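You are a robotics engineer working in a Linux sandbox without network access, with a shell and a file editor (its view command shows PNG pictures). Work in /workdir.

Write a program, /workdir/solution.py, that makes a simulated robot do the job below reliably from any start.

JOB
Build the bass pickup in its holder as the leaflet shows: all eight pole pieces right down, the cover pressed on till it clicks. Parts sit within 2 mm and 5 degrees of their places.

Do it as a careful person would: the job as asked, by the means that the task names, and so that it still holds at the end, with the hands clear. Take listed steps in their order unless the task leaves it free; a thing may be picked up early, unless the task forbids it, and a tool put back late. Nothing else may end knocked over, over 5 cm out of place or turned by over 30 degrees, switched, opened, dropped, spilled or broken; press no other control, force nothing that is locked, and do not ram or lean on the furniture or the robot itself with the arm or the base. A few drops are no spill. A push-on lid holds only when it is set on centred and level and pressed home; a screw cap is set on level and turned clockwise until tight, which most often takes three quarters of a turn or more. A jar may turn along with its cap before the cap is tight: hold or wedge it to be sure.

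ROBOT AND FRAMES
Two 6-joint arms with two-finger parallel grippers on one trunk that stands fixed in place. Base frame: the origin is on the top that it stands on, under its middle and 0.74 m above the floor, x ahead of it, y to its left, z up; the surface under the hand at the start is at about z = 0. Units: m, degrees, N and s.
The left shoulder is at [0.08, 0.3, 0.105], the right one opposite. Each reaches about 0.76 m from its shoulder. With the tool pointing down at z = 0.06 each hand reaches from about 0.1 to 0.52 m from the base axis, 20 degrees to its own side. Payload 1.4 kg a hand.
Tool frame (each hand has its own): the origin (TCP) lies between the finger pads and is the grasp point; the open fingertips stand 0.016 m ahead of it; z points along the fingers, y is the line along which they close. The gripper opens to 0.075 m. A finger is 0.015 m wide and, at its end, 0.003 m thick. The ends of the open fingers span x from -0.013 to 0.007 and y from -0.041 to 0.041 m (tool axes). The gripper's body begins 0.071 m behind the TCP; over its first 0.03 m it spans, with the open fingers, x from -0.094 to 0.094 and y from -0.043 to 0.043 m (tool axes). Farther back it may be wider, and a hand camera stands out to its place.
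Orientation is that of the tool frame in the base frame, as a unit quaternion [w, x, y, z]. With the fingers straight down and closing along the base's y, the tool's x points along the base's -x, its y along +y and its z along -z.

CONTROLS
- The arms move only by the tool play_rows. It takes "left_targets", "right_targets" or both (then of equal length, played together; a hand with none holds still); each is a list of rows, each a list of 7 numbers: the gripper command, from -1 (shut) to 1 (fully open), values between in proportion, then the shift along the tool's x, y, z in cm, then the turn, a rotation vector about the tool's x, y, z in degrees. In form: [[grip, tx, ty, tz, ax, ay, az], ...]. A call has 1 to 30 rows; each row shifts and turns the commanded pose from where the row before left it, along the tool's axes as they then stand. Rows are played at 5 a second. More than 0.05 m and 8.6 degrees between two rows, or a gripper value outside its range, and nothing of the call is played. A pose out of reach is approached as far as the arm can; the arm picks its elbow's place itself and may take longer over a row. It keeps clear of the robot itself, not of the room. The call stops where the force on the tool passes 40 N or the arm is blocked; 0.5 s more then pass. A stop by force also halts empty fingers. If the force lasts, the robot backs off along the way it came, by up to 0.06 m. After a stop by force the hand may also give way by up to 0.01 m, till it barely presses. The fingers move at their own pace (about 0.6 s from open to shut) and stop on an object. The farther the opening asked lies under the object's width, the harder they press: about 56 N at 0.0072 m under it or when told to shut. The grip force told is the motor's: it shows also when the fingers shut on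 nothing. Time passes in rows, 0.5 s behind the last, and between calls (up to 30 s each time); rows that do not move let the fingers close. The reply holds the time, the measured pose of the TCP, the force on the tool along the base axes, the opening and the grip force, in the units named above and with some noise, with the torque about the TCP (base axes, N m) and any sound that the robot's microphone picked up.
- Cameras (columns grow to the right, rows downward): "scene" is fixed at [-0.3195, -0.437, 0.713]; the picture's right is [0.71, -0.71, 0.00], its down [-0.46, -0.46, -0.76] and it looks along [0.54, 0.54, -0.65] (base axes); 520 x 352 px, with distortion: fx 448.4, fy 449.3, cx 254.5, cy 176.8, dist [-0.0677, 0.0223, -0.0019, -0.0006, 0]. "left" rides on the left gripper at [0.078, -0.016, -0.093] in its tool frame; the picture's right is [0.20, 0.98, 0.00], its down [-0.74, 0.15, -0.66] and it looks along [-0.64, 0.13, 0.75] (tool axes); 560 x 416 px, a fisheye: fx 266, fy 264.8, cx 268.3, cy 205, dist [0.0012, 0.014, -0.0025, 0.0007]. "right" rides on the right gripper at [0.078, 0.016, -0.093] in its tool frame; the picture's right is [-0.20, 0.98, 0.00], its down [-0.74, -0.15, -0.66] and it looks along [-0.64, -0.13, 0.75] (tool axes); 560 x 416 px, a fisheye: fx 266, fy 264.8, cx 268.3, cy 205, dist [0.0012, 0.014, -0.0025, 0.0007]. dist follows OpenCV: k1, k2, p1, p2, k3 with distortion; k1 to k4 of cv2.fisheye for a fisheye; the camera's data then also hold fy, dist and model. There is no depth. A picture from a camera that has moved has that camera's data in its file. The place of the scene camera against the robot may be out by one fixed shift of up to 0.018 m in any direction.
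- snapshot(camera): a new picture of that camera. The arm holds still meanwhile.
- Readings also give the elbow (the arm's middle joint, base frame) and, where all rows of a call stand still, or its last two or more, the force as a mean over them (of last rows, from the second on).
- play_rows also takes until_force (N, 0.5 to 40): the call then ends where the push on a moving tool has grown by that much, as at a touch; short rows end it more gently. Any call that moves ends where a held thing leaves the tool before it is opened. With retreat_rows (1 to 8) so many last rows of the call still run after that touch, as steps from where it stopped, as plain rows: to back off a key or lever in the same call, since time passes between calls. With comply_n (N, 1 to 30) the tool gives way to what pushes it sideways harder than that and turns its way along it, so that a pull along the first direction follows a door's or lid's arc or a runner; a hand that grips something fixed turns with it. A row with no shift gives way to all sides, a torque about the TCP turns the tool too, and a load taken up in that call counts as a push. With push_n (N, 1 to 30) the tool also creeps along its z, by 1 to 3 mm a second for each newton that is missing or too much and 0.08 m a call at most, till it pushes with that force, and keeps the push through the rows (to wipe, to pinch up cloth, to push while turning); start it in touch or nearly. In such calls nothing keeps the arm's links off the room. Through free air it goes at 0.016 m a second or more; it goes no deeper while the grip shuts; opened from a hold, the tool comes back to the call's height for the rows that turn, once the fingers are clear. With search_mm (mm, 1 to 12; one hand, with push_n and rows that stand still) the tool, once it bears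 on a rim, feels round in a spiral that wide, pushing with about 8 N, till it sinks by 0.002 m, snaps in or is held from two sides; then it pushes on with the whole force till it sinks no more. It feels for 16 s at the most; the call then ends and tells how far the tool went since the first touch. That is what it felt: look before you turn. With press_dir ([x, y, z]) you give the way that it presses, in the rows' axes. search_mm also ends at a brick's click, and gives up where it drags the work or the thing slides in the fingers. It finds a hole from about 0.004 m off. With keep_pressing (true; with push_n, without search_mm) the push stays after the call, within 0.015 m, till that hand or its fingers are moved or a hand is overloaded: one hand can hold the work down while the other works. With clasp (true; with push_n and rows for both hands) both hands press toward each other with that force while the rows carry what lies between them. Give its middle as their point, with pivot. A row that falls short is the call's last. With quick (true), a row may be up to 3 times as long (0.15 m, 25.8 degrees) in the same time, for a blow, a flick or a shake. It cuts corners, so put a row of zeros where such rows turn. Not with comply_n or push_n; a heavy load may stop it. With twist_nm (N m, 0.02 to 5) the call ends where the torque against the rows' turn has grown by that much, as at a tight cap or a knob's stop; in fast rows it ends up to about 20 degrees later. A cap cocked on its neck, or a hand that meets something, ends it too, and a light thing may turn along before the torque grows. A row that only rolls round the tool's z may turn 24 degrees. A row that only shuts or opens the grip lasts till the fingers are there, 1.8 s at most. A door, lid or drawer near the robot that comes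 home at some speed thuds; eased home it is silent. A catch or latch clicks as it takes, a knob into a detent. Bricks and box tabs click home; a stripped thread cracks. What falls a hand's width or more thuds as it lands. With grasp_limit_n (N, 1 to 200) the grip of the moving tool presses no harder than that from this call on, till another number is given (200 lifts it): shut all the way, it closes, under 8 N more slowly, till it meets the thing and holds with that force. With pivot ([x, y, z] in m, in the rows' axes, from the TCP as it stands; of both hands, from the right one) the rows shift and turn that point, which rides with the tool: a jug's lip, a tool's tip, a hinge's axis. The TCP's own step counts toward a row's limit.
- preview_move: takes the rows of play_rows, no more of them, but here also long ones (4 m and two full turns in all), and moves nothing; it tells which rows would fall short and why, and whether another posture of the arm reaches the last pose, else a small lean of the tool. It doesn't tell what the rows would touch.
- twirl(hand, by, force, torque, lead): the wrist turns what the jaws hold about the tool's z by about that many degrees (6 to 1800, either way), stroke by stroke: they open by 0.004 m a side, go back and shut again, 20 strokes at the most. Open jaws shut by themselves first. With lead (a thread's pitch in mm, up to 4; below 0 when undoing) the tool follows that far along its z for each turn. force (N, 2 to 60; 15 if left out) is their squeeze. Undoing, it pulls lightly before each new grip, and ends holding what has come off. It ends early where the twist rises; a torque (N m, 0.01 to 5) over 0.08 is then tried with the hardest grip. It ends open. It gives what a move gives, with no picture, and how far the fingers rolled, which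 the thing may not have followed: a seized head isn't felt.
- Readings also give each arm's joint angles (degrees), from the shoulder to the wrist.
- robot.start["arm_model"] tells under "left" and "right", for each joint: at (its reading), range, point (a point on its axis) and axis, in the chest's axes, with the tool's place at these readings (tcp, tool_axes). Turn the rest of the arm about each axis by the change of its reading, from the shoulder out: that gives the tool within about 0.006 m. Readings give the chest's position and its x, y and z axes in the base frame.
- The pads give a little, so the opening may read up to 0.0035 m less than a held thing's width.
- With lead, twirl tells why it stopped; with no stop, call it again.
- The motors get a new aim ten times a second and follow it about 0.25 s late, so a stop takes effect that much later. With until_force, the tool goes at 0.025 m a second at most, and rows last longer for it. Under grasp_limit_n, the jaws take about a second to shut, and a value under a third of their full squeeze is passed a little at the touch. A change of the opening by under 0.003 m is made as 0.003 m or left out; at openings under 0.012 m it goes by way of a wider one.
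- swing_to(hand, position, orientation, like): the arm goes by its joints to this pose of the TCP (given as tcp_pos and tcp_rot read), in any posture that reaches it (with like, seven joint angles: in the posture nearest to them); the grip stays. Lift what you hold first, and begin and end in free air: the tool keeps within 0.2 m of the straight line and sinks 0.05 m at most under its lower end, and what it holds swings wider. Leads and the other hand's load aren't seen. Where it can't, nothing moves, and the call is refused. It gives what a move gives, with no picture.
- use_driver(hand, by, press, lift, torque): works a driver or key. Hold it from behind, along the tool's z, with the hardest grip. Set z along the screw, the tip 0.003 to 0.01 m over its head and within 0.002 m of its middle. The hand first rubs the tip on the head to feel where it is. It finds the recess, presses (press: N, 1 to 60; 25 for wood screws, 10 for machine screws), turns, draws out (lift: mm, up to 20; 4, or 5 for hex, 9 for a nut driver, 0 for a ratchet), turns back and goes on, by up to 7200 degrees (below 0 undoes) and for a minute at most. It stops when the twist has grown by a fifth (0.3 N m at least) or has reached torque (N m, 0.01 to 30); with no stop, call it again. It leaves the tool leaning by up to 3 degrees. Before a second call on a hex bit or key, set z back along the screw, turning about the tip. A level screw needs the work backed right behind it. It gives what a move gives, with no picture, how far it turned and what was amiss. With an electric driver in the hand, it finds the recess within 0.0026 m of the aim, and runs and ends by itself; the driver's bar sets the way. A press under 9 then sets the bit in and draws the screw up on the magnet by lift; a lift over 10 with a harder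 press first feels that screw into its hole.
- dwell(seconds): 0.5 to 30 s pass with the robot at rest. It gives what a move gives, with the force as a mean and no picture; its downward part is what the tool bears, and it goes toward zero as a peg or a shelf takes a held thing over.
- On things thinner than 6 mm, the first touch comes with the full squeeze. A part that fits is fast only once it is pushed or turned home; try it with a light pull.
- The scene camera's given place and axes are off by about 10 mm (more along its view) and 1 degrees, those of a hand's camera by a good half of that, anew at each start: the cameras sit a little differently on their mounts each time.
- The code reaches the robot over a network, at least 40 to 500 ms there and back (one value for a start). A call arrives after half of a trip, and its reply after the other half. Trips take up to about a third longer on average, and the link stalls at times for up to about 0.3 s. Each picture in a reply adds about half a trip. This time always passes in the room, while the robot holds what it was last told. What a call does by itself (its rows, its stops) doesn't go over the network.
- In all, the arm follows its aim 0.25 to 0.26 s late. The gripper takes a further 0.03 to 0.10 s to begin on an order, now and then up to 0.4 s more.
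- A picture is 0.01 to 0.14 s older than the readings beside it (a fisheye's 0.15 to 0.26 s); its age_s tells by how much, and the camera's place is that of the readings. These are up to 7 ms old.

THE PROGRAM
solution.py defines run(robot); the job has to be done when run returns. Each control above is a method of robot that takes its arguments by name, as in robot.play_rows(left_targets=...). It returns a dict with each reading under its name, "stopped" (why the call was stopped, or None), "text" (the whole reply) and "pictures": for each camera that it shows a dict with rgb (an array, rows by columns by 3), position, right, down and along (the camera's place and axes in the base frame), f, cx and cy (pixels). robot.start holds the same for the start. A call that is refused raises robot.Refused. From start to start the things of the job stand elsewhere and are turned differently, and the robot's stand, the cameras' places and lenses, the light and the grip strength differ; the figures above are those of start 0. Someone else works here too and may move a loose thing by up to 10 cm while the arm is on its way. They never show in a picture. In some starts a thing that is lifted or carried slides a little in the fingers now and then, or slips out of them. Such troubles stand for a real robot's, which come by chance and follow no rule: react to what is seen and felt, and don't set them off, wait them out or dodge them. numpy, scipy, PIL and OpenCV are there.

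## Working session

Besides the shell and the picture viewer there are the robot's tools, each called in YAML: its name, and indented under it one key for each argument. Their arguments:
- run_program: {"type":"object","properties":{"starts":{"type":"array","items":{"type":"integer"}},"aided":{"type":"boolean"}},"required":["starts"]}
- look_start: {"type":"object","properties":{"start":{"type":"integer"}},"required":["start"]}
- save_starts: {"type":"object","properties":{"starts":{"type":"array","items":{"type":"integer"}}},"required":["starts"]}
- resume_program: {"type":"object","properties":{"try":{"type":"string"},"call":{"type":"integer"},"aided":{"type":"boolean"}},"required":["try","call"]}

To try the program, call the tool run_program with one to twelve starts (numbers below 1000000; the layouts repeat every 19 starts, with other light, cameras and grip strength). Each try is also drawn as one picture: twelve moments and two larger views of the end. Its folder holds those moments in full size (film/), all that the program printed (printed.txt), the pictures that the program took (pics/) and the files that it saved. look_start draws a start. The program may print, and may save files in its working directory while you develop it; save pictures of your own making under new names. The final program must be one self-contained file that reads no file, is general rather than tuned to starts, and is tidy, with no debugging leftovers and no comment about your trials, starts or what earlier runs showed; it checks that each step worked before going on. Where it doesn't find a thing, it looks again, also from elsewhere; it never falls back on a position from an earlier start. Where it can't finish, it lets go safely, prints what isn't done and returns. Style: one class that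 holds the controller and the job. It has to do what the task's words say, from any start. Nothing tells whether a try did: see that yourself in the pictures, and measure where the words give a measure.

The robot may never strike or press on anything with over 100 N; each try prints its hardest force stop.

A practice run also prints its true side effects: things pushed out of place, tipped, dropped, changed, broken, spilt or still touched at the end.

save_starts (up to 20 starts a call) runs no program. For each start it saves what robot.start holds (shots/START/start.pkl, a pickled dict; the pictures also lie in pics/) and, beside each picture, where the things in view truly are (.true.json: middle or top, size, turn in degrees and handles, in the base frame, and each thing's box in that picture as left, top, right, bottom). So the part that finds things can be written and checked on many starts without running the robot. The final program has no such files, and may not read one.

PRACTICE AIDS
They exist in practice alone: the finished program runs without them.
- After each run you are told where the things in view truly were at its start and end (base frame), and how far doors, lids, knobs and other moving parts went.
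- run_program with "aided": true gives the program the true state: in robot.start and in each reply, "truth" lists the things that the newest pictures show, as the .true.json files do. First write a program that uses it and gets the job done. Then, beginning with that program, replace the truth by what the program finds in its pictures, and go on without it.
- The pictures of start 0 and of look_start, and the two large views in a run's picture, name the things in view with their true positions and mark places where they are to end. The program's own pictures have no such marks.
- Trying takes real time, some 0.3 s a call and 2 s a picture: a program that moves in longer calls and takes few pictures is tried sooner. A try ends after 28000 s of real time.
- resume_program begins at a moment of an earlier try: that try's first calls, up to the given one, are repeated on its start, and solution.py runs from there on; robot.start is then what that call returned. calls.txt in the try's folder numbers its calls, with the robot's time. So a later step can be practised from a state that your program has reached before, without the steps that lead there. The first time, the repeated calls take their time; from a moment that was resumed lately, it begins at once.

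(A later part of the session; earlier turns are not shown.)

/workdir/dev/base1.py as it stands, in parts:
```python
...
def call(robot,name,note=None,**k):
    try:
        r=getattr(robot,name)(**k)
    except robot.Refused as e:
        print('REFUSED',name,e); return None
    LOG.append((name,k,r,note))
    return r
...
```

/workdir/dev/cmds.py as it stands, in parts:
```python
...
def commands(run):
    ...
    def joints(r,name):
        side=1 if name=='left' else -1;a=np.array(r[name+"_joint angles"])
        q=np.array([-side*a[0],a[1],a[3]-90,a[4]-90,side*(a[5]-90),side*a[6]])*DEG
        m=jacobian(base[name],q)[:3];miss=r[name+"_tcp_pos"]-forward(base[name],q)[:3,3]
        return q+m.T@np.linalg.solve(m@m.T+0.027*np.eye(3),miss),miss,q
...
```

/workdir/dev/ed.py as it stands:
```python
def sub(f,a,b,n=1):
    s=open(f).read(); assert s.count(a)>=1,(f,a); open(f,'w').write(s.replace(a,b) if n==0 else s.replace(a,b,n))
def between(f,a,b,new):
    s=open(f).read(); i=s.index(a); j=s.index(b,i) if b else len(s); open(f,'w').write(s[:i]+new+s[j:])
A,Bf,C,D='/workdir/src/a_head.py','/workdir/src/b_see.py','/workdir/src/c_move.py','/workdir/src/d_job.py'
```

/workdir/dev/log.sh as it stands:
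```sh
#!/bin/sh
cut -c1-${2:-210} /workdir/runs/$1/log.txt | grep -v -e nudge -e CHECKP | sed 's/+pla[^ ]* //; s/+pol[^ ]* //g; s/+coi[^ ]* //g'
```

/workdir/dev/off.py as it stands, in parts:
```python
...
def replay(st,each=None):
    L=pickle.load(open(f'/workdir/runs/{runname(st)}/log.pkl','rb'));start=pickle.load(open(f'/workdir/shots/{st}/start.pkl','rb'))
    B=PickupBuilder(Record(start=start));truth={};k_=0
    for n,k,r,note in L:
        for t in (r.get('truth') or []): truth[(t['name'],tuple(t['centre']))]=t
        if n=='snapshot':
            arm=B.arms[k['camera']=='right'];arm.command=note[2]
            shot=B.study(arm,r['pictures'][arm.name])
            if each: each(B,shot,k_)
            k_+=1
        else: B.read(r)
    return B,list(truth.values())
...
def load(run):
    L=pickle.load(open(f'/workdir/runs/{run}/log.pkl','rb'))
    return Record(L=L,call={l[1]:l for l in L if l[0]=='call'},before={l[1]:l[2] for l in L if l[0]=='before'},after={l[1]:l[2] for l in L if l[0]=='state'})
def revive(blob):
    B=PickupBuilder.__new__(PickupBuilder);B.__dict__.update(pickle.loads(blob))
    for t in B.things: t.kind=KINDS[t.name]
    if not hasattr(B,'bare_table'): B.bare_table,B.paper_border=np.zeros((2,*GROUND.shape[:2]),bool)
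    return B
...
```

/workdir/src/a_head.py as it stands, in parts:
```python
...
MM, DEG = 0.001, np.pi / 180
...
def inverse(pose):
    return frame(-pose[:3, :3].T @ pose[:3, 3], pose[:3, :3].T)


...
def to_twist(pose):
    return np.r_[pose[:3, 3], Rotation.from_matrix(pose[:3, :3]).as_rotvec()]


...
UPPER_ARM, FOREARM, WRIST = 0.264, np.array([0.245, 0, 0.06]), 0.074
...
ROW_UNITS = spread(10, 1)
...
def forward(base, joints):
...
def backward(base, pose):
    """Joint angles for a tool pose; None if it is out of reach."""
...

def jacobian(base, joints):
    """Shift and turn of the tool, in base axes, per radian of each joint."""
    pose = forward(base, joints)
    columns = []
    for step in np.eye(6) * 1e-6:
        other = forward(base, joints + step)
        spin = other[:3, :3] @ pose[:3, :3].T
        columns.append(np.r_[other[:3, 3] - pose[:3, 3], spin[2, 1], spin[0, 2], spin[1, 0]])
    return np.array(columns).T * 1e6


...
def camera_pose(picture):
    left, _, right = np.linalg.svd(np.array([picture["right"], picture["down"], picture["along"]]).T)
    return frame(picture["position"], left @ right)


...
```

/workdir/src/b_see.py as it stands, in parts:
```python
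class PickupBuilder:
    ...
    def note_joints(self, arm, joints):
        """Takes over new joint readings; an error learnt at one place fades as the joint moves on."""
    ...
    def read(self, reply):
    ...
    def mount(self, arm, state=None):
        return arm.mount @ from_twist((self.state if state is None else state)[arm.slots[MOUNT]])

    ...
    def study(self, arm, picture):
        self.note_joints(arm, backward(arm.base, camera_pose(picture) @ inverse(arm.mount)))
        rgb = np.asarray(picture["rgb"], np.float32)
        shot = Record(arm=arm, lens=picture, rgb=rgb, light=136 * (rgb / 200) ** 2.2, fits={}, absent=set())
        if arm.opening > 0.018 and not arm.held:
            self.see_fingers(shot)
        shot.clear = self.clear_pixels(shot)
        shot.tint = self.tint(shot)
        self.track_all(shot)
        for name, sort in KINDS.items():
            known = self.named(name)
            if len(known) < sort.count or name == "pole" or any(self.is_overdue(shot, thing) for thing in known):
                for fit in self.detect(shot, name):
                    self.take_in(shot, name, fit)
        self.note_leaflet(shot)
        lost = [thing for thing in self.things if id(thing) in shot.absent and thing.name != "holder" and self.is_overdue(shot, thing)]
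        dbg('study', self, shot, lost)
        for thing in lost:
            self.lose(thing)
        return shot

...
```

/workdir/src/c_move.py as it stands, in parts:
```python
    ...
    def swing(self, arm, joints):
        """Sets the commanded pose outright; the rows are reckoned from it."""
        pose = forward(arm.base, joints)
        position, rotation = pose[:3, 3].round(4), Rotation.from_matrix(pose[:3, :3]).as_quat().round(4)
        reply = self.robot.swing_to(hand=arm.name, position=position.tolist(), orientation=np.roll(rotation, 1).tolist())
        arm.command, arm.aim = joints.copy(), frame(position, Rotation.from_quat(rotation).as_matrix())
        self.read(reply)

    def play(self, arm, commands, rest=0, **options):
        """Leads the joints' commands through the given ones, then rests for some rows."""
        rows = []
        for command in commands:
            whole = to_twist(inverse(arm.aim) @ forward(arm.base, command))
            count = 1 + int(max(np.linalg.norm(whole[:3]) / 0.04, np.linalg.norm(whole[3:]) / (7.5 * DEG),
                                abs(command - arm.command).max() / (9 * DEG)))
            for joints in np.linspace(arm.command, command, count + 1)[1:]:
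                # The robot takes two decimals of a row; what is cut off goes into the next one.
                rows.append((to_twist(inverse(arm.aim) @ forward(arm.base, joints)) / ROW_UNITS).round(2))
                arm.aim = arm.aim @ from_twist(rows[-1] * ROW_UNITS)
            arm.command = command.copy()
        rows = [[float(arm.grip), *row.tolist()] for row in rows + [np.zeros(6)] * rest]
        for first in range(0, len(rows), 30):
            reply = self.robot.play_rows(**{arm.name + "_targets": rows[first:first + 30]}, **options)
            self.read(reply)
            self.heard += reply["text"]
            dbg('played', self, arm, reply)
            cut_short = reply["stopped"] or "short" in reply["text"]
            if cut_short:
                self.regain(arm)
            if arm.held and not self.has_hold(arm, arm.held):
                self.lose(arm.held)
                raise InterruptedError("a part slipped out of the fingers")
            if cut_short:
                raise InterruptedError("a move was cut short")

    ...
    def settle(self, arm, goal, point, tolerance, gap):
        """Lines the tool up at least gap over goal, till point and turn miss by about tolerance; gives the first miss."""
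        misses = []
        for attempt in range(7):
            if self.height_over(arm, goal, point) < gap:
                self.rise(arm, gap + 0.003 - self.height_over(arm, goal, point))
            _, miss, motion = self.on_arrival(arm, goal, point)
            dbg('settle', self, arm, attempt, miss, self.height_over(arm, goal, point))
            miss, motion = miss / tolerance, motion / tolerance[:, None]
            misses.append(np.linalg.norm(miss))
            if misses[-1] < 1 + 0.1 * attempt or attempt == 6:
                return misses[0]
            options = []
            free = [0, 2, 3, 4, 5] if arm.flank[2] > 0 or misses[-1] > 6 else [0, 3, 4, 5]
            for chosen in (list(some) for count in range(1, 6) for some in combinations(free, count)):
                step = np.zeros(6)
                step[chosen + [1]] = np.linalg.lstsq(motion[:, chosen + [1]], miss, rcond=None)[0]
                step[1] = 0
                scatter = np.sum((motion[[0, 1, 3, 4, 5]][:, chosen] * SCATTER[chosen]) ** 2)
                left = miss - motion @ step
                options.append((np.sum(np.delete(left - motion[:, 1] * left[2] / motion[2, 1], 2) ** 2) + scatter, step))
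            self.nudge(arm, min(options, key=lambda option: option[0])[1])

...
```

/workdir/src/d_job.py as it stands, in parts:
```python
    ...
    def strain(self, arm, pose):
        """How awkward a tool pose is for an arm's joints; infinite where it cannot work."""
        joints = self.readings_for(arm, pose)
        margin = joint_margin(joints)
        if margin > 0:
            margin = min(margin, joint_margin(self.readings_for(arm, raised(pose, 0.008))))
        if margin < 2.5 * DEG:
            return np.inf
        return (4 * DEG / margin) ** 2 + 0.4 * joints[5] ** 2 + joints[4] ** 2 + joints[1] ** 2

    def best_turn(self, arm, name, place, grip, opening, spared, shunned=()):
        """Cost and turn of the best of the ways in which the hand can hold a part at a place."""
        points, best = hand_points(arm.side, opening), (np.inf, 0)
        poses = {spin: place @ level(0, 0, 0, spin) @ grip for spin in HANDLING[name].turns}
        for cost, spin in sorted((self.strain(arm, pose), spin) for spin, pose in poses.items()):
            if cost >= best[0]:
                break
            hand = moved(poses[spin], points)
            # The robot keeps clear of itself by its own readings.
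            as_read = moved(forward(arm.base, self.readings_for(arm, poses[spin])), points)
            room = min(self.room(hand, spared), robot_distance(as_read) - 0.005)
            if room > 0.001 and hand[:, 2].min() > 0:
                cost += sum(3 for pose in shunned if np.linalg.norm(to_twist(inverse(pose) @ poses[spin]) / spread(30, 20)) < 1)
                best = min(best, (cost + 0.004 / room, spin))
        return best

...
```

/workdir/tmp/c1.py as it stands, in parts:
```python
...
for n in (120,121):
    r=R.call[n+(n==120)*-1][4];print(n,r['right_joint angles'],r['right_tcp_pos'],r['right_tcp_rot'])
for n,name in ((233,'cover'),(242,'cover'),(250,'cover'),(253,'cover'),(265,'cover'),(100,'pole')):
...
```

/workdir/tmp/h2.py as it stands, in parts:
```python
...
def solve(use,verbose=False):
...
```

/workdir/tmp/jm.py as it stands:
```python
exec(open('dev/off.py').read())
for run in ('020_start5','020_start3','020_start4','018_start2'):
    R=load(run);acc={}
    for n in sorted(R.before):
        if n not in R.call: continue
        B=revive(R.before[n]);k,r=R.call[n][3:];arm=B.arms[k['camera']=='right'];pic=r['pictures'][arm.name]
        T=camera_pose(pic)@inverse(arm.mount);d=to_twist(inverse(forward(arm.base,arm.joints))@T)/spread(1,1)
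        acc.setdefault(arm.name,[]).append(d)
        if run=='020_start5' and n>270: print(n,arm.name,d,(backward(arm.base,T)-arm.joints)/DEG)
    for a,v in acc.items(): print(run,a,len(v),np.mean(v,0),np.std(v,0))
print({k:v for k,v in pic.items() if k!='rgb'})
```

```bash
cd /workdir; python3 tmp/jm.py; cat dev/bias.py
```

```text
274 left [ 0.35 -0.25  0.27 -0.03  0.04  0.12] [-0.09  0.05  0.02 -0.01  0.03 -0.03]
278 right [-0.23 -0.13 -0.05  0.05  0.06  0.04] [ 0.05  0.03 -0.07  0.01 -0.08 -0.09]
280 right [-0.39  0.25  0.29  0.03  0.03  0.02] [ 0.05  0.13 -0.12  0.02 -0.04 -0.07]
284 left [ 0.78  0.14  0.06 -0.12  0.1   0.14] [ 0.   -0.52  1.08 -0.56  0.15 -0.14]
294 left [ 1.08  0.37  0.07 -0.05  0.09  0.1 ] [ 0.13 -0.02  0.12 -0.05  0.08 -0.24]
296 left [ 0.88  0.38  0.04 -0.12  0.12  0.1 ] [ 0.07 -0.04  0.12 -0.1   0.16 -0.16]
301 left [ 0.81  0.48 -0.1  -0.12  0.08  0.13] [ 0.1  -0.05  0.1  -0.08  0.11 -0.21]
303 left [ 1.03  0.35  0.17 -0.03  0.09  0.03] [ 0.13  0.02  0.09 -0.05  0.07 -0.17]
308 left [ 1.08  0.12  0.39 -0.06  0.09  0.07] [ 0.08 -0.05  0.22 -0.15  0.1  -0.16]
310 left [ 1.01  0.38  0.07 -0.1   0.1   0.06] [ 0.11 -0.04  0.13 -0.1   0.12 -0.16]
314 left [ 0.9   0.61  0.11 -0.1   0.06  0.07] [ 0.13 -0.    0.1  -0.12  0.08 -0.18]
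316 left [ 0.96  0.38  0.1  -0.1   0.08  0.07] [ 0.11 -0.04  0.15 -0.11  0.1  -0.17]
320 left [ 1.19  0.14  0.08 -0.1   0.09  0.03] [ 0.12 -0.09  0.21 -0.11  0.11 -0.14]
322 left [ 1.12  0.68 -0.22 -0.1   0.09  0.14] [ 0.17 -0.03  0.07 -0.03  0.1  -0.31]
327 left [ 1.26  0.46 -0.25 -0.08  0.05  0.1 ] [ 0.2  -0.07  0.12 -0.03  0.05 -0.3 ]
335 left [ 0.76  0.33  0.02 -0.14  0.13  0.14] [-0.   -0.05  0.11 -0.01  0.18 -0.15]
337 left [ 1.    0.41 -0.04 -0.11  0.07  0.1 ] [ 0.06 -0.15  0.21 -0.05  0.13 -0.16]
344 left [ 1.25  0.48 -0.07 -0.08  0.1   0.11] [ 0.15 -0.08  0.13 -0.03  0.13 -0.26]
347 left [ 1.3   0.5  -0.04 -0.08  0.04  0.04] [ 0.19 -0.11  0.16 -0.07  0.07 -0.23]
352 left [ 0.91  0.04  0.18 -0.03  0.08  0.12] [ 0.08 -0.09  0.18 -0.06  0.08 -0.2 ]
354 left [ 1.08  0.63 -0.01 -0.09  0.13  0.12] [ 0.13 -0.03  0.07 -0.03  0.15 -0.25]
369 left [ 1.05  0.55  0.18 -0.08  0.07  0.12] [ 0.15 -0.05  0.14 -0.09  0.08 -0.26]
020_start5 right 6 [-0.36  0.01  0.1   0.02  0.04  0.01] [0.17 0.14 0.12 0.03 0.03 0.03]
020_start5 left 71 [ 0.66  0.16  0.05 -0.06  0.06  0.09] [0.42 0.37 0.15 0.04 0.04 0.04]
020_start3 right 5 [ 0.4   0.3   0.07 -0.04 -0.    0.06] [0.16 0.23 0.19 0.04 0.01 0.03]
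020_start3 left 56 [ 0.02 -0.26  0.02 -0.02 -0.01 -0.04] [0.25 0.41 0.14 0.03 0.04 0.04]
020_start4 right 17 [ 0.35 -0.4   0.37  0.03  0.11  0.02] [0.21 0.17 0.17 0.03 0.04 0.03]
020_start4 left 54 [-0.29  0.21  0.06 -0.02  0.02  0.05] [0.3  0.19 0.18 0.05 0.03 0.04]
018_start2 right 42 [-0.24 -0.35 -0.01  0.06 -0.01 -0.02] [0.3  0.24 0.19 0.04 0.04 0.04]
018_start2 left 22 [-0.05  0.67  0.29 -0.02  0.06  0.05] [0.13 0.35 0.12 0.03 0.04 0.04]
{'position': array([ 0.29, -0.06,  0.16]), 'right': array([-0.97,  0.23,  0.  ]), 'down': array([0.15, 0.64, 0.75]), 'along': array([ 0.17,  0.73, -0.66]), 'f': 266.0, 'cx': 268.3, 'cy': 205.0, 'fy': 264.8, 'dist': array([ 0.  ,  0.01, -0.  ,  0.  ]), 'model': 'fisheye', 'age_s': 0.245}
exec(open('/workdir/dev/off.py').read())
import os
def held_looks(runs,name):
    out=[]
    for run in runs:
        f=f'/workdir/tmp/held_{run}.pkl'
        if not os.path.exists(f):
            R=load(run);L=[]
            for n in sorted(R.before):
                if n not in R.call: continue
                B=revive(R.before[n]);k,r=R.call[n][3:];arm=B.arms[k['camera']=='right']
                if arm.held: L.append((run,n,arm.held.name,R.before[n],k,r))
            pickle.dump(L,open(f,'wb'))
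        out+=[l for l in pickle.load(open(f,'rb')) if l[2]==name]
    return out
def truth_of(B,t,tr):
    P=B.pose(t);c=[u for u in tr if t.name[:4] in u['name'] and 'rest' not in u['name'] and 'block' not in u['name']]
    if not c: return None
    c=min(c,key=lambda u:np.linalg.norm(u['centre'][:2]-P[:2,3]));h=0.005 if t.name=='plate' else t.kind.size[2]/2
    d=(c['centre']-moved(P,np.array([0,0,h])))*1000
    return d if np.linalg.norm(d)<7 else None
def evaluate(looks,loose=1.5,verbose=True):
    res={}
    for run,n,name,blob,k,r in looks:
        B=revive(blob);arm=B.arms[k['camera']=='right'];t=arm.held;o0=B.own_pose(t)
        if loose: B.loosen(t,spread((loose,0.3,loose),(0.3,loose,0.3)))
        B.detect=lambda *a:[];B.note_leaflet=lambda s:0
        s=B.study(arm,r['pictures'][arm.name]);d=truth_of(B,t,r['truth'])
        ref=[truth_of(B,u,r['truth']) for u in B.things if u.seat];ref=[x for x in ref if x is not None]
        if d is None or not ref: continue
        f=s.fits.get(id(t));e=(d-np.mean(ref,0))@B.pose(t)[:3,:3]
        res.setdefault(run,[]).append(np.r_[e,f.match if f else 0,f.swell if f else 0])
        if verbose: print(run,n,'T-E own',e,'change',to_twist(inverse(o0)@B.own_pose(t))/spread(1,1),f and '%.2f sw %.2f'%(f.match,f.swell))
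    for run,v in res.items(): print(run,len(v),np.mean(v,0),np.std(v,0))
    return res
RUNS=['018_start2','020_start3','020_start4','020_start5']
if __name__=='__main__' and len(sys.argv)>1: evaluate(held_looks(RUNS,sys.argv[1]),float(sys.argv[2]),len(sys.argv)>3)
```

```bash
cd /workdir; dev/log.sh 020_start5 220 | sed 's/\[T-E[^]]*\][^]]*\]//g' | tail -130; cat runs/020_start5/printed.txt | tail -40
```

```text
226    look left  
227      settle 0 [-0.91 -0.22 -0.    0.09  0.15 -0.16] h 10.5
228      lower -2.200
230      lower -0.501
230 lowered, left -0.501
231 in hand [ 0.83 -0.2   0.31 -0.08  0.01 -0.  ] opening 0.008
234    look left *pol:0.77/2  
235      settle 0 [-0.77 -0.15 -0.    0.06  0.06 -0.11] h 5.7
236    look left *pol:0.96/0  
236      settle 0 [-0.79  0.19 -0.    0.06  0.1  -0.02] h 5.6
237      settle 1 [ 0.21 -0.15 -0.    0.2  -0.23  1.9 ] h 5.8
238 touch: depth 2.872 miss [ 0.05  0.23  0.    0.1  -0.15  2.  ] force [-1.4  2.2  1.8]
239 pressed: depth [ 1.01  0.04 11.83] force [ 0.8 -0.7  6.5]
243    look left  
243 seated [-0.15  0.09 -0.56 -0.06 -0.06 -2.02]
243 === fill pole left lean 15.000 cost 3.627 [ 0.3  -0.14  0.  ] [0.32 0.13 0.03]
245    look left  
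246      settle 0 [-0.34 -0.13 -0.    0.14  0.07 -0.27] h 10.5
247      lower -3.116
249      lower 5.521
249 SETBACK the fingers did not get round the pole
249 === fill pole left lean 15.000 cost 3.778 [ 0.3  -0.14  0.  ] [0.32 0.13 0.03]
251    look left  
252      settle 0 [ 1.37 -2.55 -0.   -0.31 -0.34 -0.05] h 10.5
253      settle 1 [-0.14 -0.06 -0.    0.26 -0.01 -0.04] h 10.8
254      lower -3.069
256      lower 3.824
256 SETBACK the fingers did not get round the pole
256 === fill pole left lean 15.000 cost 3.815 [ 0.3  -0.14  0.  ] [0.32 0.13 0.03]
258    look left  
259      settle 0 [ 0.93  0.12 -0.    0.17 -0.1  -0.27] h 13.1
260      lower -0.019
260 lowered, left -0.019
261 in hand [-0.16  1.16 -0.08 -0.    0.09 -0.  ] opening 0.008
264    look left *pol:0.89/2  
265      settle 0 [ 1.85  0.1  -0.01 -0.05 -0.45 -0.16] h 5.5
266      settle 1 [ 0.25 -0.02 -0.01  0.09 -0.02 -3.87] h 5.8
267    look left *pol:0.91/1  
267      settle 0 [ 0.03  0.61 -0.    0.08  0.12 -3.75] h 5.3
268      settle 1 [ 0.24 -0.26 -0.01 -0.01  0.06 -3.39] h 5.5
269 touch: depth 2.847 miss [ 0.14  0.16  0.   -0.09  0.16 -3.27] force [-1.5  1.   1.9]
270 pressed: depth [ 0.45 -0.53 11.86] force [ 0.6 -0.5  3.9]
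274    look left  
274 seated [-0.07 -0.04 -0.65  0.07  0.01  3.29]
274 === fill cover right lean 15.000 cost 3.977 [ 0.44 -0.08 -0.  ] [0.31 0.12 0.02]
278    look right cov:0.49/55  
278 SETBACK the cover is gone
280    look right  
280 === fill cover left lean 20.000 cost 4.978 [ 0.44 -0.08 -0.  ] [0.31 0.12 0.02]
284    look left cov:0.54/9  
285      settle 0 [ 2.34 -0.1  -0.   -0.11 -0.27  0.12] h 10.8
286      settle 1 [ 0.13 -0.54 -0.   -0.2   0.2  -0.13] h 10.9
287      lower 2.825
289      lower 1.225
289 lowered, left 1.225
290 in hand [ 0.24 -0.72 -1.27 -0.34 -0.07 -0.16] opening 0.052
294    look left *cov:0.60/6   
295      settle 0 [ 0.89 -0.97 -0.01 -0.21 -0.32  0.32] h 6.0
296    look left *cov:0.47/1  
296      settle 0 [ 0.34 -1.96 -0.01 -0.33 -0.19  0.31] h 5.7
297      settle 1 [ 0.78  0.01 -0.01 -0.14 -0.37  0.04] h 6.0
298      settle 2 [ 0.   -0.36 -0.01 -0.13 -0.22  0.41] h 6.0
299 touch: depth 0.251 miss [ 0.29 -0.05  0.   -0.18 -0.28  0.41] force [-4.6  2.4  3.8]
300 pressed: depth [ 0.5  -0.2   0.81] force [-1.8  0.7  9.9]
301    look left *cov:0.47/1  
302      settle 0 [ 0.11  0.29 -0.01  0.15 -0.3   0.37] h 7.4
303    look left *cov:0.52/1  
303      settle 0 [-0.56 -1.22 -0.01  0.07 -0.16  0.34] h 6.4
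304      settle 1 [ 0.55  0.52 -0.01  0.35 -0.43  0.49] h 6.9
305      settle 2 [ 0.46 -0.07 -0.01  0.19 -0.4   0.27] h 6.7
306 touch: depth 0.578 miss [ 0.44 -0.19  0.    0.16 -0.44  0.26] force [-2.7  0.9  3.8]
307 pressed: depth [ 0.28 -0.4   0.91] force [-0.1  0.3 10. ]
308    look left *cov:0.44/2  
309      settle 0 [ 0.06  0.01 -0.01  0.37 -0.4   0.25] h 7.8
310    look left *cov:0.55/3  
310      settle 0 [-0.53 -1.38 -0.01  0.33 -0.18  0.24] h 6.9
311      settle 1 [ 0.33  0.03 -0.01  0.48 -0.45  0.17] h 7.2
312 touch: depth 0.673 miss [ 0.48  0.11  0.    0.37 -0.44  0.26] force [-4.7  0.8  2.8]
313 pressed: depth [ 0.31 -0.61  1.11] force [-0.8  1.1  8.8]
314    look left *cov:0.52/3  
315      settle 0 [ 0.6   0.53 -0.    0.55 -0.37  0.35] h 2.6
316    look left hol:0.99/14 *cov:0.53/2  
317      settle 0 [ 0.15 -0.09 -0.01  0.6  -0.35  0.21] h 8.5
318 touch: depth 0.805 miss [ 0.56  0.11  0.    0.49 -0.37  0.23] force [-3.6  3.7  2.6]
319 pressed: depth [0.63 0.28 1.23] force [0.6 0.9 9.8]
320    look left *cov:0.46/4  
321      settle 0 [-0.13  0.15 -0.01  0.64 -0.25  0.13] h 5.2
322    look left *cov:0.50/5  
322      settle 0 [-0.7  -1.12 -0.    0.59 -0.08  0.25] h 4.4
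323      settle 1 [ 0.91  1.25 -0.    0.9  -0.41  0.29] h 4.6
324      settle 2 [-0.23 -0.46 -0.    0.5  -0.14  0.14] h 4.5
325 touch: depth 0.487 miss [ 0.3  -0.2   0.    0.36 -0.19  0.27] force [-1.7  1.7  3.6]
326 pressed: depth [-0.2  -0.76  1.38] force [ 0.  -0.4 10.4]
327    look left hol:0.98/15 *cov:0.45/5  
328 SETBACK the cover does not go in
335    look left  
335 === fill cover left lean 5.000 cost 1.550 [ 0.2  0.  -0. ] [0.31 0.12 0.02]
337    look left 
338      settle 0 [ 1.03 -0.2  -0.01  0.04 -0.32 -0.16] h 16.0
339      settle 1 [ 0.37 -0.16 -0.01  0.04 -0.24  0.84] h 16.1
340      lower 1.098
340 lowered, left 1.098
341 in hand [-0.69  0.5  -1.1   0.03  0.24  0.87] opening 0.052
344    look left *cov:0.63/12  
345      settle 0 [ 1.45  2.61 -0.01  0.12  0.03  0.3 ] h 4.6
346      settle 1 [-0.52 -0.71 -0.01 -0.57  0.42 -0.49] h 4.8
347    look left *cov:0.46/1  
347      settle 0 [-1.24 -2.53 -0.01 -0.62  0.48 -0.63] h 4.8
348      settle 1 [ 0.34  1.26 -0.01 -0.03  0.09  0.3 ] h 4.7
349      settle 2 [ 0.33  0.44 -0.01 -0.24  0.21 -0.31] h 4.7
350 touch: depth 0.064 miss [ 0.36  0.47  0.   -0.33  0.29 -0.34] force [-2.8  2.8  3. ]
351 pressed: depth [-0.2   0.22  2.36] force [ 1.4 -0.5 10.4]
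352    look left hol:0.97/15 *cov:0.35/83  
353      settle 0 [-0.43  0.04 -0.   -0.01  0.76 -0.4 ] h 3.9
354    look left *cov:0.45/130  
354      settle 0 [-1.27 -1.41 -0.   -0.16  0.9  -0.35] h 3.7
355      settle 1 [ 0.46  1.2  -0.    0.37  0.5  -0.42] h 3.2
356      settle 2 [ 0.13  0.57 -0.    0.22  0.59 -0.44] h 3.2
357      settle 3 [-0.03  0.26 -0.    0.01  0.73 -0.05] h 3.6
358 touch: depth 1.856 miss [-0.11  0.21  0.   -0.06  0.76 -0.03] force [-0.1  1.8  2.3]
359 pressed: depth [0.1  0.82 7.2 ] force [-0.5 -0.3  7.1]
360 pressed: depth [-0.1   1.31  7.67] force [-1.1 -0.5 12.7]
361 pressed: depth 13 [-0.2   1.05  8.09] force [-1.7 -0.7 15. ]
362 pressed: depth 17 [-0.49  0.71  9.03] force [-0.1 -0.4 19.4]
363 pressed: depth 21 [0.39 0.94 9.93] force [ 0.2 -0.4 23.2]
364 pressed: depth 25 [ 1.53 -0.71 13.58] force [ 1.  -1.5 25.9]
365 pressed: depth 29 [ 1.27 -1.54 14.76] force [ 0.1 -1.1 30.7]
369    look left +cov:0.76/13  
369 seated [ 0.77  0.03  0.89  0.08  0.74 -0.33]
371 real 1115.285 cpu 49.004 pics 77
Going on after a setback: a coil had to be moved nearer first.
Going on after a setback: the fingers did not get round the pole.
Going on after a setback: the fingers did not get round the pole.
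Going on after a setback: the cover is gone.
Going on after a setback: the cover does not go in.
```

```bash
cd /workdir; cat > tmp/jm2.py <<'E'
exec(open('dev/off.py').read())
np.set_printoptions(precision=3,suppress=True,linewidth=190)
for run in ('020_start5',):
    R=load(run);acc={};last=None
    st=[l for l in R.L if l[0]=='start'][0][2]
    for name in ('left','right'):
        pic=st['pictures'][name];C=camera_pose(pic);print('start',name,C[:3,:3].T@(st[name+'_tcp_pos']-C[:3,3])*1000, repr(pic['position'].tolist()), pic['right'].tolist())
    for n in sorted(R.call):
        _,_,nm,k,r=R.call[n]
        if nm!='snapshot': last=r;continue
        name=k['camera'];pic=r['pictures'][name];C=camera_pose(pic)
        v=C[:3,:3].T@(last[name+'_tcp_pos']-C[:3,3])*1000
        q=last[name+'_tcp_rot'];Rt=Rotation.from_quat(np.roll(q,-1)).as_matrix()
        B=revive(R.before[n]);arm=B.arms[name=='right'];F=forward(arm.base,arm.joints)
        if name=='left' and n%3==0: print(n,name,v,Rotation.from_matrix(arm.mount[:3,:3].T@Rt.T@C[:3,:3]).as_rotvec()/DEG,'FK-tcp',(F[:3,3]-last[name+'_tcp_pos'])*1000,Rotation.from_matrix(Rt.T@F[:3,:3]).as_rotvec()/DEG,(arm.joints/DEG).round())
E
python3 tmp/jm2.py
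```

```text
start left [ -0.27    0.017 121.852] [0.3212, 0.277, 0.2074] [-0.2106, 0.9774, -0.021]
start right [ -0.405  -1.034 122.544] [0.3229, -0.2811, 0.216] [0.1821, 0.9831, 0.0157]
15 left [ -0.974   0.603 122.38 ] [ 0.035 -0.072  0.053] FK-tcp [-0.042  0.023 -0.027] [ 0.104 -0.028  0.032] [-28. -15.  24.  -9.   0. -62.]
30 left [ -0.926   0.777 122.584] [ 0.1   -0.019  0.138] FK-tcp [0.03  0.029 0.02 ] [0.008 0.058 0.081] [-37.  14.  13. -27.  -7. -53.]
42 left [ -0.863   0.803 122.45 ] [0.11  0.085 0.146] FK-tcp [ 0.038 -0.011 -0.022] [-0.023  0.035 -0.021] [-20.  28. -10. -18.  -7. -71.]
57 left [ -0.661   0.778 122.416] [ 0.083 -0.069  0.06 ] FK-tcp [ 0.01  -0.034  0.035] [ 0.117 -0.003  0.011] [-38.  10.  17. -29.  -6. -52.]
114 left [ -0.116   0.063 121.807] [ 0.052 -0.065  0.048] FK-tcp [ 0.069 -0.002  0.031] [ 0.097  0.049 -0.044] [-27.   8.  13. -23.  -1.  27.]
183 left [ -0.047   0.159 121.71 ] [ 0.037 -0.119  0.042] FK-tcp [ 0.025 -0.014  0.022] [0.121 0.034 0.003] [-37.   8.  16. -33.   4.  38.]
195 left [ -0.039   0.414 121.919] [ 0.057 -0.022  0.116] FK-tcp [ 0.04   0.008 -0.005] [-0.038  0.004  0.01 ] [-26.   8.  12. -27.   2.  26.]
204 left [ -0.196   0.11  121.88 ] [-0.047 -0.007  0.081] FK-tcp [ 0.002 -0.073 -0.03 ] [-0.017 -0.057 -0.07 ] [-26.   7.  18. -34.   2.  27.]
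216 left [ -0.044   0.286 121.853] [0.08  0.046 0.042] FK-tcp [-0.014 -0.055  0.014] [-0.041  0.077 -0.106] [-32.  12.  13. -31.   2.  32.]
234 left [  0.083   0.095 121.928] [-0.017 -0.121  0.109] FK-tcp [-0.024 -0.013  0.057] [ 0.011 -0.03   0.041] [-34.  15.   5. -25.   3.  35.]
243 left [ -0.24    0.382 122.033] [-0.012 -0.091  0.081] FK-tcp [-0.028  0.073  0.053] [ 0.072 -0.013  0.01 ] [-35.  12.  11. -32.   2.  33.]
258 left [ -1.007   0.618 122.455] [0.014 0.039 0.139] FK-tcp [ 0.041 -0.037 -0.014] [-0.011 -0.016  0.029] [-59.  58. -63.  -7. -11. -30.]
264 left [ -0.196   0.465 121.604] [-0.002 -0.008  0.13 ] FK-tcp [0.082 0.031 0.015] [-0.047 -0.04   0.058] [-30.   6.  14. -31.   5.  30.]
267 left [  0.161   0.384 121.641] [-0.008 -0.007  0.117] FK-tcp [-0.    -0.041 -0.052] [-0.04  -0.005 -0.009] [-31.   6.  19. -36.   6.  34.]
294 left [ -0.837   0.808 122.366] [ 0.144 -0.096  0.17 ] FK-tcp [ 0.006 -0.028  0.025] [0.039 0.059 0.094] [-29.   3.  18. -30. -20. -59.]
303 left [ -0.811   0.903 122.261] [ 0.107 -0.012  0.128] FK-tcp [-0.005  0.009 -0.03 ] [-0.022  0.03   0.078] [-29.   3.  23. -36. -20. -59.]
327 left [ -0.955   0.756 122.74 ] [0.035 0.03  0.153] FK-tcp [-0.006  0.021  0.005] [-0.035  0.012 -0.005] [-29.   5.  23. -36. -20. -59.]
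354 left [ -1.076   0.782 122.46 ] [ 0.124 -0.019  0.153] FK-tcp [-0.025  0.059  0.02 ] [0.032 0.007 0.007] [-37.  11.  15. -29.  -6. -53.]
369 left [ -1.075   0.867 122.208] [ 0.034 -0.089  0.12 ] FK-tcp [ 0.072 -0.017 -0.033] [ 0.072 -0.03   0.031] [-37.   8.  16. -30.  -6. -54.]
```

```bash
cd /workdir; cat > tmp/jm3.py <<'E'
exec(open('dev/off.py').read())
np.set_printoptions(precision=2,suppress=True,linewidth=190)
base={'left':np.array([0.06,0.3,0.105]),'right':np.array([0.06,-0.3,0.105])}
def raw(r,name):
    side=1 if name=='left' else -1;a=np.array(r[name+"_joint angles"])
    return np.array([-side*a[0],a[1],a[3]-90,a[4]-90,side*(a[5]-90),side*a[6]])*DEG
for run in ('020_start5','020_start3','020_start4','018_start2'):
    R=load(run);last=None;D={'left':[],'right':[]};M={'left':[],'right':[]};ch=[]
    for n in sorted(R.call):
        _,_,nm,k,r=R.call[n]
        if nm!='snapshot':
            last=r;ch.append(r['chest position'])
            for name in M: M[name].append(r[name+'_tcp_pos']-forward(base[name],raw(r,name))[:3,3])
            continue
        name=k['camera'];pic=r['pictures'][name];C=camera_pose(pic)
        D[name].append((C,forward(base[name],raw(last,name)),np.array(last[name+'_tcp_pos'])))
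    print(run,'chest',np.mean(ch,0)*1000,np.std(ch,0)*1000)
    for name,v in D.items():
        print('  ',name,'tcp-FKraw',np.mean(M[name],0)*1000,np.std(M[name],0)*1000)
        if len(v)<15: continue
        for lab,f in (('FKraw',lambda C,F,t:F[:3,3]),('tcp',lambda C,F,t:t)):
            A=np.vstack([np.c_[C[:3,:3],np.eye(3)] for C,F,t in v]);y=np.concatenate([f(C,F,t)-C[:3,3] for C,F,t in v])*1000
            x=np.linalg.solve(A.T@A+np.diag([0,0,0,1,1,1])*0.01,A.T@y);res=(y-A@x).reshape(-1,3)
            print('     ',lab,'m',x[:3],'b',x[3:],'res',res.std(0),1.48*np.median(abs(res),0))
E
python3 tmp/jm3.py
```

```text
020_start5 chest [  0.1  -0.1 104.9] [0. 0. 0.]
   left tcp-FKraw [-0.02  0.01  0.05] [0.21 0.2  0.23]
      FKraw m [ -0.11   0.85 122.27] b [-0.68 -0.2  -0.11] res [0.25 0.19 0.24] [0.22 0.21 0.24]
      tcp m [ -0.14   0.96 122.24] b [-0.76 -0.14 -0.2 ] res [0.16 0.14 0.15] [0.16 0.11 0.16]
   right tcp-FKraw [-0.03 -0.1   0.1 ] [0.16 0.19 0.17]
020_start3 chest [  0.1   0.  105. ] [0. 0. 0.]
   left tcp-FKraw [-0.02  0.    0.02] [0.22 0.22 0.21]
      FKraw m [ -0.01  -2.01 122.7 ] b [ 0.53 -0.23  0.59] res [0.2  0.2  0.22] [0.24 0.23 0.23]
      tcp m [ -0.06  -1.54 122.25] b [ 0.59 -0.21 -0.02] res [0.15 0.14 0.16] [0.14 0.11 0.15]
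   right tcp-FKraw [-0.    0.09  0.1 ] [0.15 0.14 0.2 ]
020_start4 chest [  0.    0.1 104.8] [0. 0. 0.]
   left tcp-FKraw [-0.02  0.02  0.06] [0.22 0.21 0.22]
      FKraw m [ -0.03  -1.76 122.55] b [0.13 0.46 0.18] res [0.17 0.23 0.26] [0.18 0.27 0.25]
      tcp m [ -0.    -1.69 122.39] b [0.18 0.45 0.06] res [0.15 0.14 0.18] [0.13 0.15 0.2 ]
   right tcp-FKraw [-0.06 -0.07  0.15] [0.2  0.15 0.19]
      FKraw m [ -0.14  -2.06 122.76] b [-0.51 -0.09  0.82] res [0.28 0.14 0.24] [0.3  0.08 0.28]
      tcp m [ -0.08  -1.98 122.47] b [-0.37  0.05  0.59] res [0.14 0.13 0.19] [0.1  0.15 0.21]
018_start2 chest [ -0.1   0.  105. ] [0. 0. 0.]
   left tcp-FKraw [ 0.1  -0.04  0.11] [0.21 0.19 0.2 ]
      FKraw m [ -0.1   -1.79 122.23] b [-0.42  0.36  0.01] res [0.25 0.13 0.2 ] [0.23 0.17 0.23]
      tcp m [ -0.02  -1.44 122.1 ] b [-0.44  0.36 -0.2 ] res [0.1  0.15 0.12] [0.1  0.11 0.12]
   right tcp-FKraw [ 0.01 -0.06  0.05] [0.23 0.23 0.2 ]
      FKraw m [  0.04  -2.03 120.31] b [ 0.04 -0.45  0.84] res [0.21 0.21 0.22] [0.22 0.21 0.29]
      tcp m [ -0.03  -2.02 120.25] b [ 0.06 -0.48  0.79] res [0.18 0.16 0.18] [0.18 0.19 0.19]
```

```bash
cd /workdir; cp -r src tmp/src_020; cat > tmp/e1.py <<'E'
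exec(open('/workdir/dev/ed.py').read())
# A: joints source
sub(Bf,'''        self.note_joints(arm, backward(arm.base, camera_pose(picture) @ inverse(arm.mount)))
''','''        # The camera's place is told less truly than the tool's; it only shows whether the arm has crept on.
        joints = backward(arm.base, camera_pose(picture) @ inverse(arm.mount))
        if joints is not None and abs(joints - arm.joints).max() > 0.55 * DEG:
            self.read(self.robot.dwell(seconds=0.5))
''')
# B: stretch
sub(A,'''def jacobian(base, joints):''','''def pose_to_ask(base, joints):
    """The robot stops short of stretching its elbow; asking for this pose makes up for that."""
    bend = joints[2] + np.arctan2(FOREARM[0], FOREARM[2])
    shortfall = min(0.085 / np.sin(bend / 2) ** 2, 1.8) - 0.15
    return forward(base, joints - shortfall * DEG * np.array([0, -0.5, 1, -0.5, 0, 0]))


def jacobian(base, joints):''')
sub(C,'''        pose = forward(arm.base, joints)
        position, rotation''','''        pose = pose_to_ask(arm.base, joints)
        position, rotation''')
sub(C,'whole = to_twist(inverse(arm.aim) @ forward(arm.base, command))','whole = to_twist(inverse(arm.aim) @ pose_to_ask(arm.base, command))')
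sub(C,'rows.append((to_twist(inverse(arm.aim) @ forward(arm.base, joints)) / ROW_UNITS)','rows.append((to_twist(inverse(arm.aim) @ pose_to_ask(arm.base, joints)) / ROW_UNITS)')
sub(C,'if arm.flank[2] > 0 or misses[-1] > 6 else','if arm.flank[2] > 0 or misses[-1] > 6 or attempt > 1 else')
sub(D,'''        return (4 * DEG / margin) ** 2 + 0.4 * joints[5] ** 2 + joints[4] ** 2 + joints[1] ** 2''',
'''        stretch = max(0, -20 * DEG - joints[2]) / (14 * DEG)
        return (4 * DEG / margin) ** 2 + stretch ** 2 + 0.4 * joints[5] ** 2 + joints[4] ** 2 + joints[1] ** 2''')
sub(D,'cost += sum(3 for pose in shunned','cost += sum(1.5 for pose in shunned')
E
python3 tmp/e1.py; cat tmp/pl3.py; cat tmp/fr1.py
```

```text
exec(open('dev/off.py').read())
D={**pickle.load(open("tmp/surveyed0.pkl","rb")),**pickle.load(open("tmp/surveyed1.pkl","rb"))}
for st in range(int(sys.argv[1]),19,2):
    B=PickupBuilder.__new__(PickupBuilder);B.__dict__.update(D[st]);B.rest=None;H=B.named('holder')[0];txt='';t0=time.time()
    B.failed_grips=[]
    for t in B.things: t.kind=KINDS[t.name]
    def fill(seats):
        global txt
        while seats:
            p=B.choose(seats)
            if not p:
                L=[t for t in B.named(seats[0].name) if not t.seat];r=B.relay(seats)
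                txt+=' X(%s %s relay %s)'%(seats[0].name,[B.pose(t)[:2,3] for t in L],r and (r.seat.offset[:2,3],r.arm.name,r.lean/DEG,r.grip[0,3],r.cost));return
            txt+=' %s%d/%.0f'%(p.arm.name[0],round(p.lean/DEG),p.cost);t=p.thing
            if t.name=='plate': B.rest=level(*B.pose(t)[:2,3],0,yaw_of(B.pose(t)))
            B.set_pose(t,B.seat_pose(p.seat),spread(1,1));t.seat=p.seat;seats=[s for s in seats if s is not p.seat]
            for a in B.arms: a.parked=a is not p.arm
        txt+=' |'
    B.fill=fill;B.park=lambda a:0;B.build();print(st,'%.3f'%B.pose(H)[1,3],txt,'%.0fs'%(time.time()-t0),flush=True)
import sys; sys.argv=sys.argv[:1]
exec(open('dev/cmds.py').read())
for run in ('020_start4','020_start5','020_start3','018_start2'):
    print('####',run)
    for c in commands(run):
        if len(c.rows)<5 or c.rows[-2] is None: continue
        if abs(c.rows[-2]-c.rows[-3]).max()>0.03*DEG: continue
        d=c.rows[-2]-c.rows[max(0,len(c.rows)-9)];lag=(c.rows[-2]-c.after)/DEG
        if abs(d[2])>1.5*DEG and abs(d[1])>1.0*DEG and (c.after[2]<-25*DEG or c.arm=='right'):
            print(c.n,c.arm[0],(c.after[1:4]/DEG).round(),'dir',np.sign(d[1:4]),'lag',lag[1:4],'w',c.reply[c.arm+'_gripper_width'])
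```

```bash
cd /workdir; cat > tmp/e1.py <<'E'
exec(open('/workdir/dev/ed.py').read())
sub(Bf,'''            self.read(self.robot.dwell(seconds=0.5))
''','''            self.note_joints(arm, joints)
''')
E
python3 tmp/e1.py
sed -i 's|txt+=. %s%d/%.0f.%(p.arm.name\[0\],round(p.lean/DEG),p.cost)|e1=B.readings_for(p.arm,B.pose(p.thing)@level(0,0,0,p.spin)@p.grip)[2]/DEG;e2=B.readings_for(p.arm,B.seat_pose(p.seat)@level(0,0,0,B.seat_turn(p.arm,p.seat,p.grip)[1])@p.grip)[2]/DEG;txt+=" %s%d/%.0f"%(p.arm.name[0],round(p.lean/DEG),p.cost)+("(%.0f,%.0f)"%(e1,e2) if min(e1,e2)<-28 else "")|' tmp/pl3.py; (python3 tmp/pl3.py 0 > tmp/p0.txt 2>&1 & python3 tmp/pl3.py 1 > tmp/p1.txt 2>&1; wait); cat tmp/p0.txt tmp/p1.txt | sort -n
```

```text
0 0.074  l5/2 | l0/1 l5/1 | l5/1 l5/1 l10/2 l10/2 | r5/2 r10/2 r10/3 r15/3 | r10/2 | 7s
1 0.075  l5/1 | l5/1 l5/2 | l-10/5 l5/1 r10/2 r15/3 | r10/2 l10/2 l10/3 r10/3 | r10/3 | 10s
2 0.025  l5/2 | l10/1 l10/2 | l5/1 r5/1 r10/2 r10/2 | r5/2 r10/2 r5/3 r10/3 | r5/2 | 6s
3 0.225  l0/2 | l5/1 l5/2 | l5/1 l5/1 l5/1 l5/2 | l5/2 l10/2 l5/2 l10/4 | l0/5(-32,28) | 8s
4 0.125  l5/1 | l5/1 l10/1 | l5/1 l5/1 l10/2 l10/3 | l15/3 l15/3 l20/4 r15/4(34,-32) | l15/4(-31,23) | 8s
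5 0.124  l5/1 | l5/2 X(coil [array([0.15, 0.27])] relay (array([0.2 , 0.12]), 'left', np.float64(-28.0), np.float64(0.03348365875343069), np.float64(9.29563637905496))) l5/1 l5/1 l5/2 l10/2 | r20/5(-11,-30) | 5s
6 0.024  l5/1 | l5/1 l5/2 | r5/1 r5/1 r10/2 r10/2 | r5/2 r5/2 r5/2 r10/3 | r5/2 | 5s
7 0.024  l5/2 | l5/1 l5/2 | l5/1 r5/2 r10/2 r10/2 | r5/1 r10/2 r5/2 r10/3 | r5/2 | 6s
8 0.076  l5/1 | l5/1 l5/1 | l5/1 l5/1 l10/2 r10/2 | r10/2 l10/3 r10/3 r15/4 | r10/3 | 7s
9 0.025  l5/1 | l5/1 l5/2 | r-16/6 r5/1 r10/2 r10/2 | r5/2 r10/2 r5/3 r10/3 | r10/3 | 6s
10 -0.026  l5/2 | r5/1 l5/2 | r5/1 r5/1 r10/2 r5/2 | r5/2 r5/2 r5/2 r5/2 | r5/2 | 5s
11 0.074  l5/1 | l5/1 l5/2 | l5/1 l5/1 l10/2 r10/2 | r10/2 r10/3 l10/3 r15/4 | r10/2 | 6s
12 0.075  l5/1 | l5/1 l5/1 | l5/1 l5/1 r10/2 r15/3 | r10/2 l10/3 r10/3 r15/3 | r10/3 | 7s
13 0.025  l5/1 | l5/1 l10/1 | l5/1 r5/2 r10/2 r10/2 | r5/2 r10/2 r5/3 r10/3 | r5/3 | 6s
14 0.125  l5/2 | l5/1 l5/1 | r15/6 l5/1 l5/2 l10/2 | l10/2 l10/2 r15/4(57,-31) l20/5 | r20/4(-11,-29) | 8s
15 0.025  l5/2 | l5/1 r10/2 | r5/1 r5/2 r10/2 r10/2 | r5/2 r5/2 r5/2 X(pole [] relay None) r5/2 | 5s
16 0.024  l5/1 | l5/1 l5/1 | l5/1 r5/1 r10/2 r10/2 | r5/2 r5/2 r10/3 r10/3 | r5/2 | 7s
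17 0.123  l5/1 | l5/1 l10/1 | l5/1 l5/1 l5/2 l10/2 | l10/2 l10/2 l20/4 r15/4(5,-30) | l20/4 | 6s
18 -0.075  r5/1 | r10/2(-29,15) l15/3 | r-16/6 r5/1 r10/2 r5/2 | r5/2 r5/2 r5/2 r5/2 | r5/2 | 5s
```

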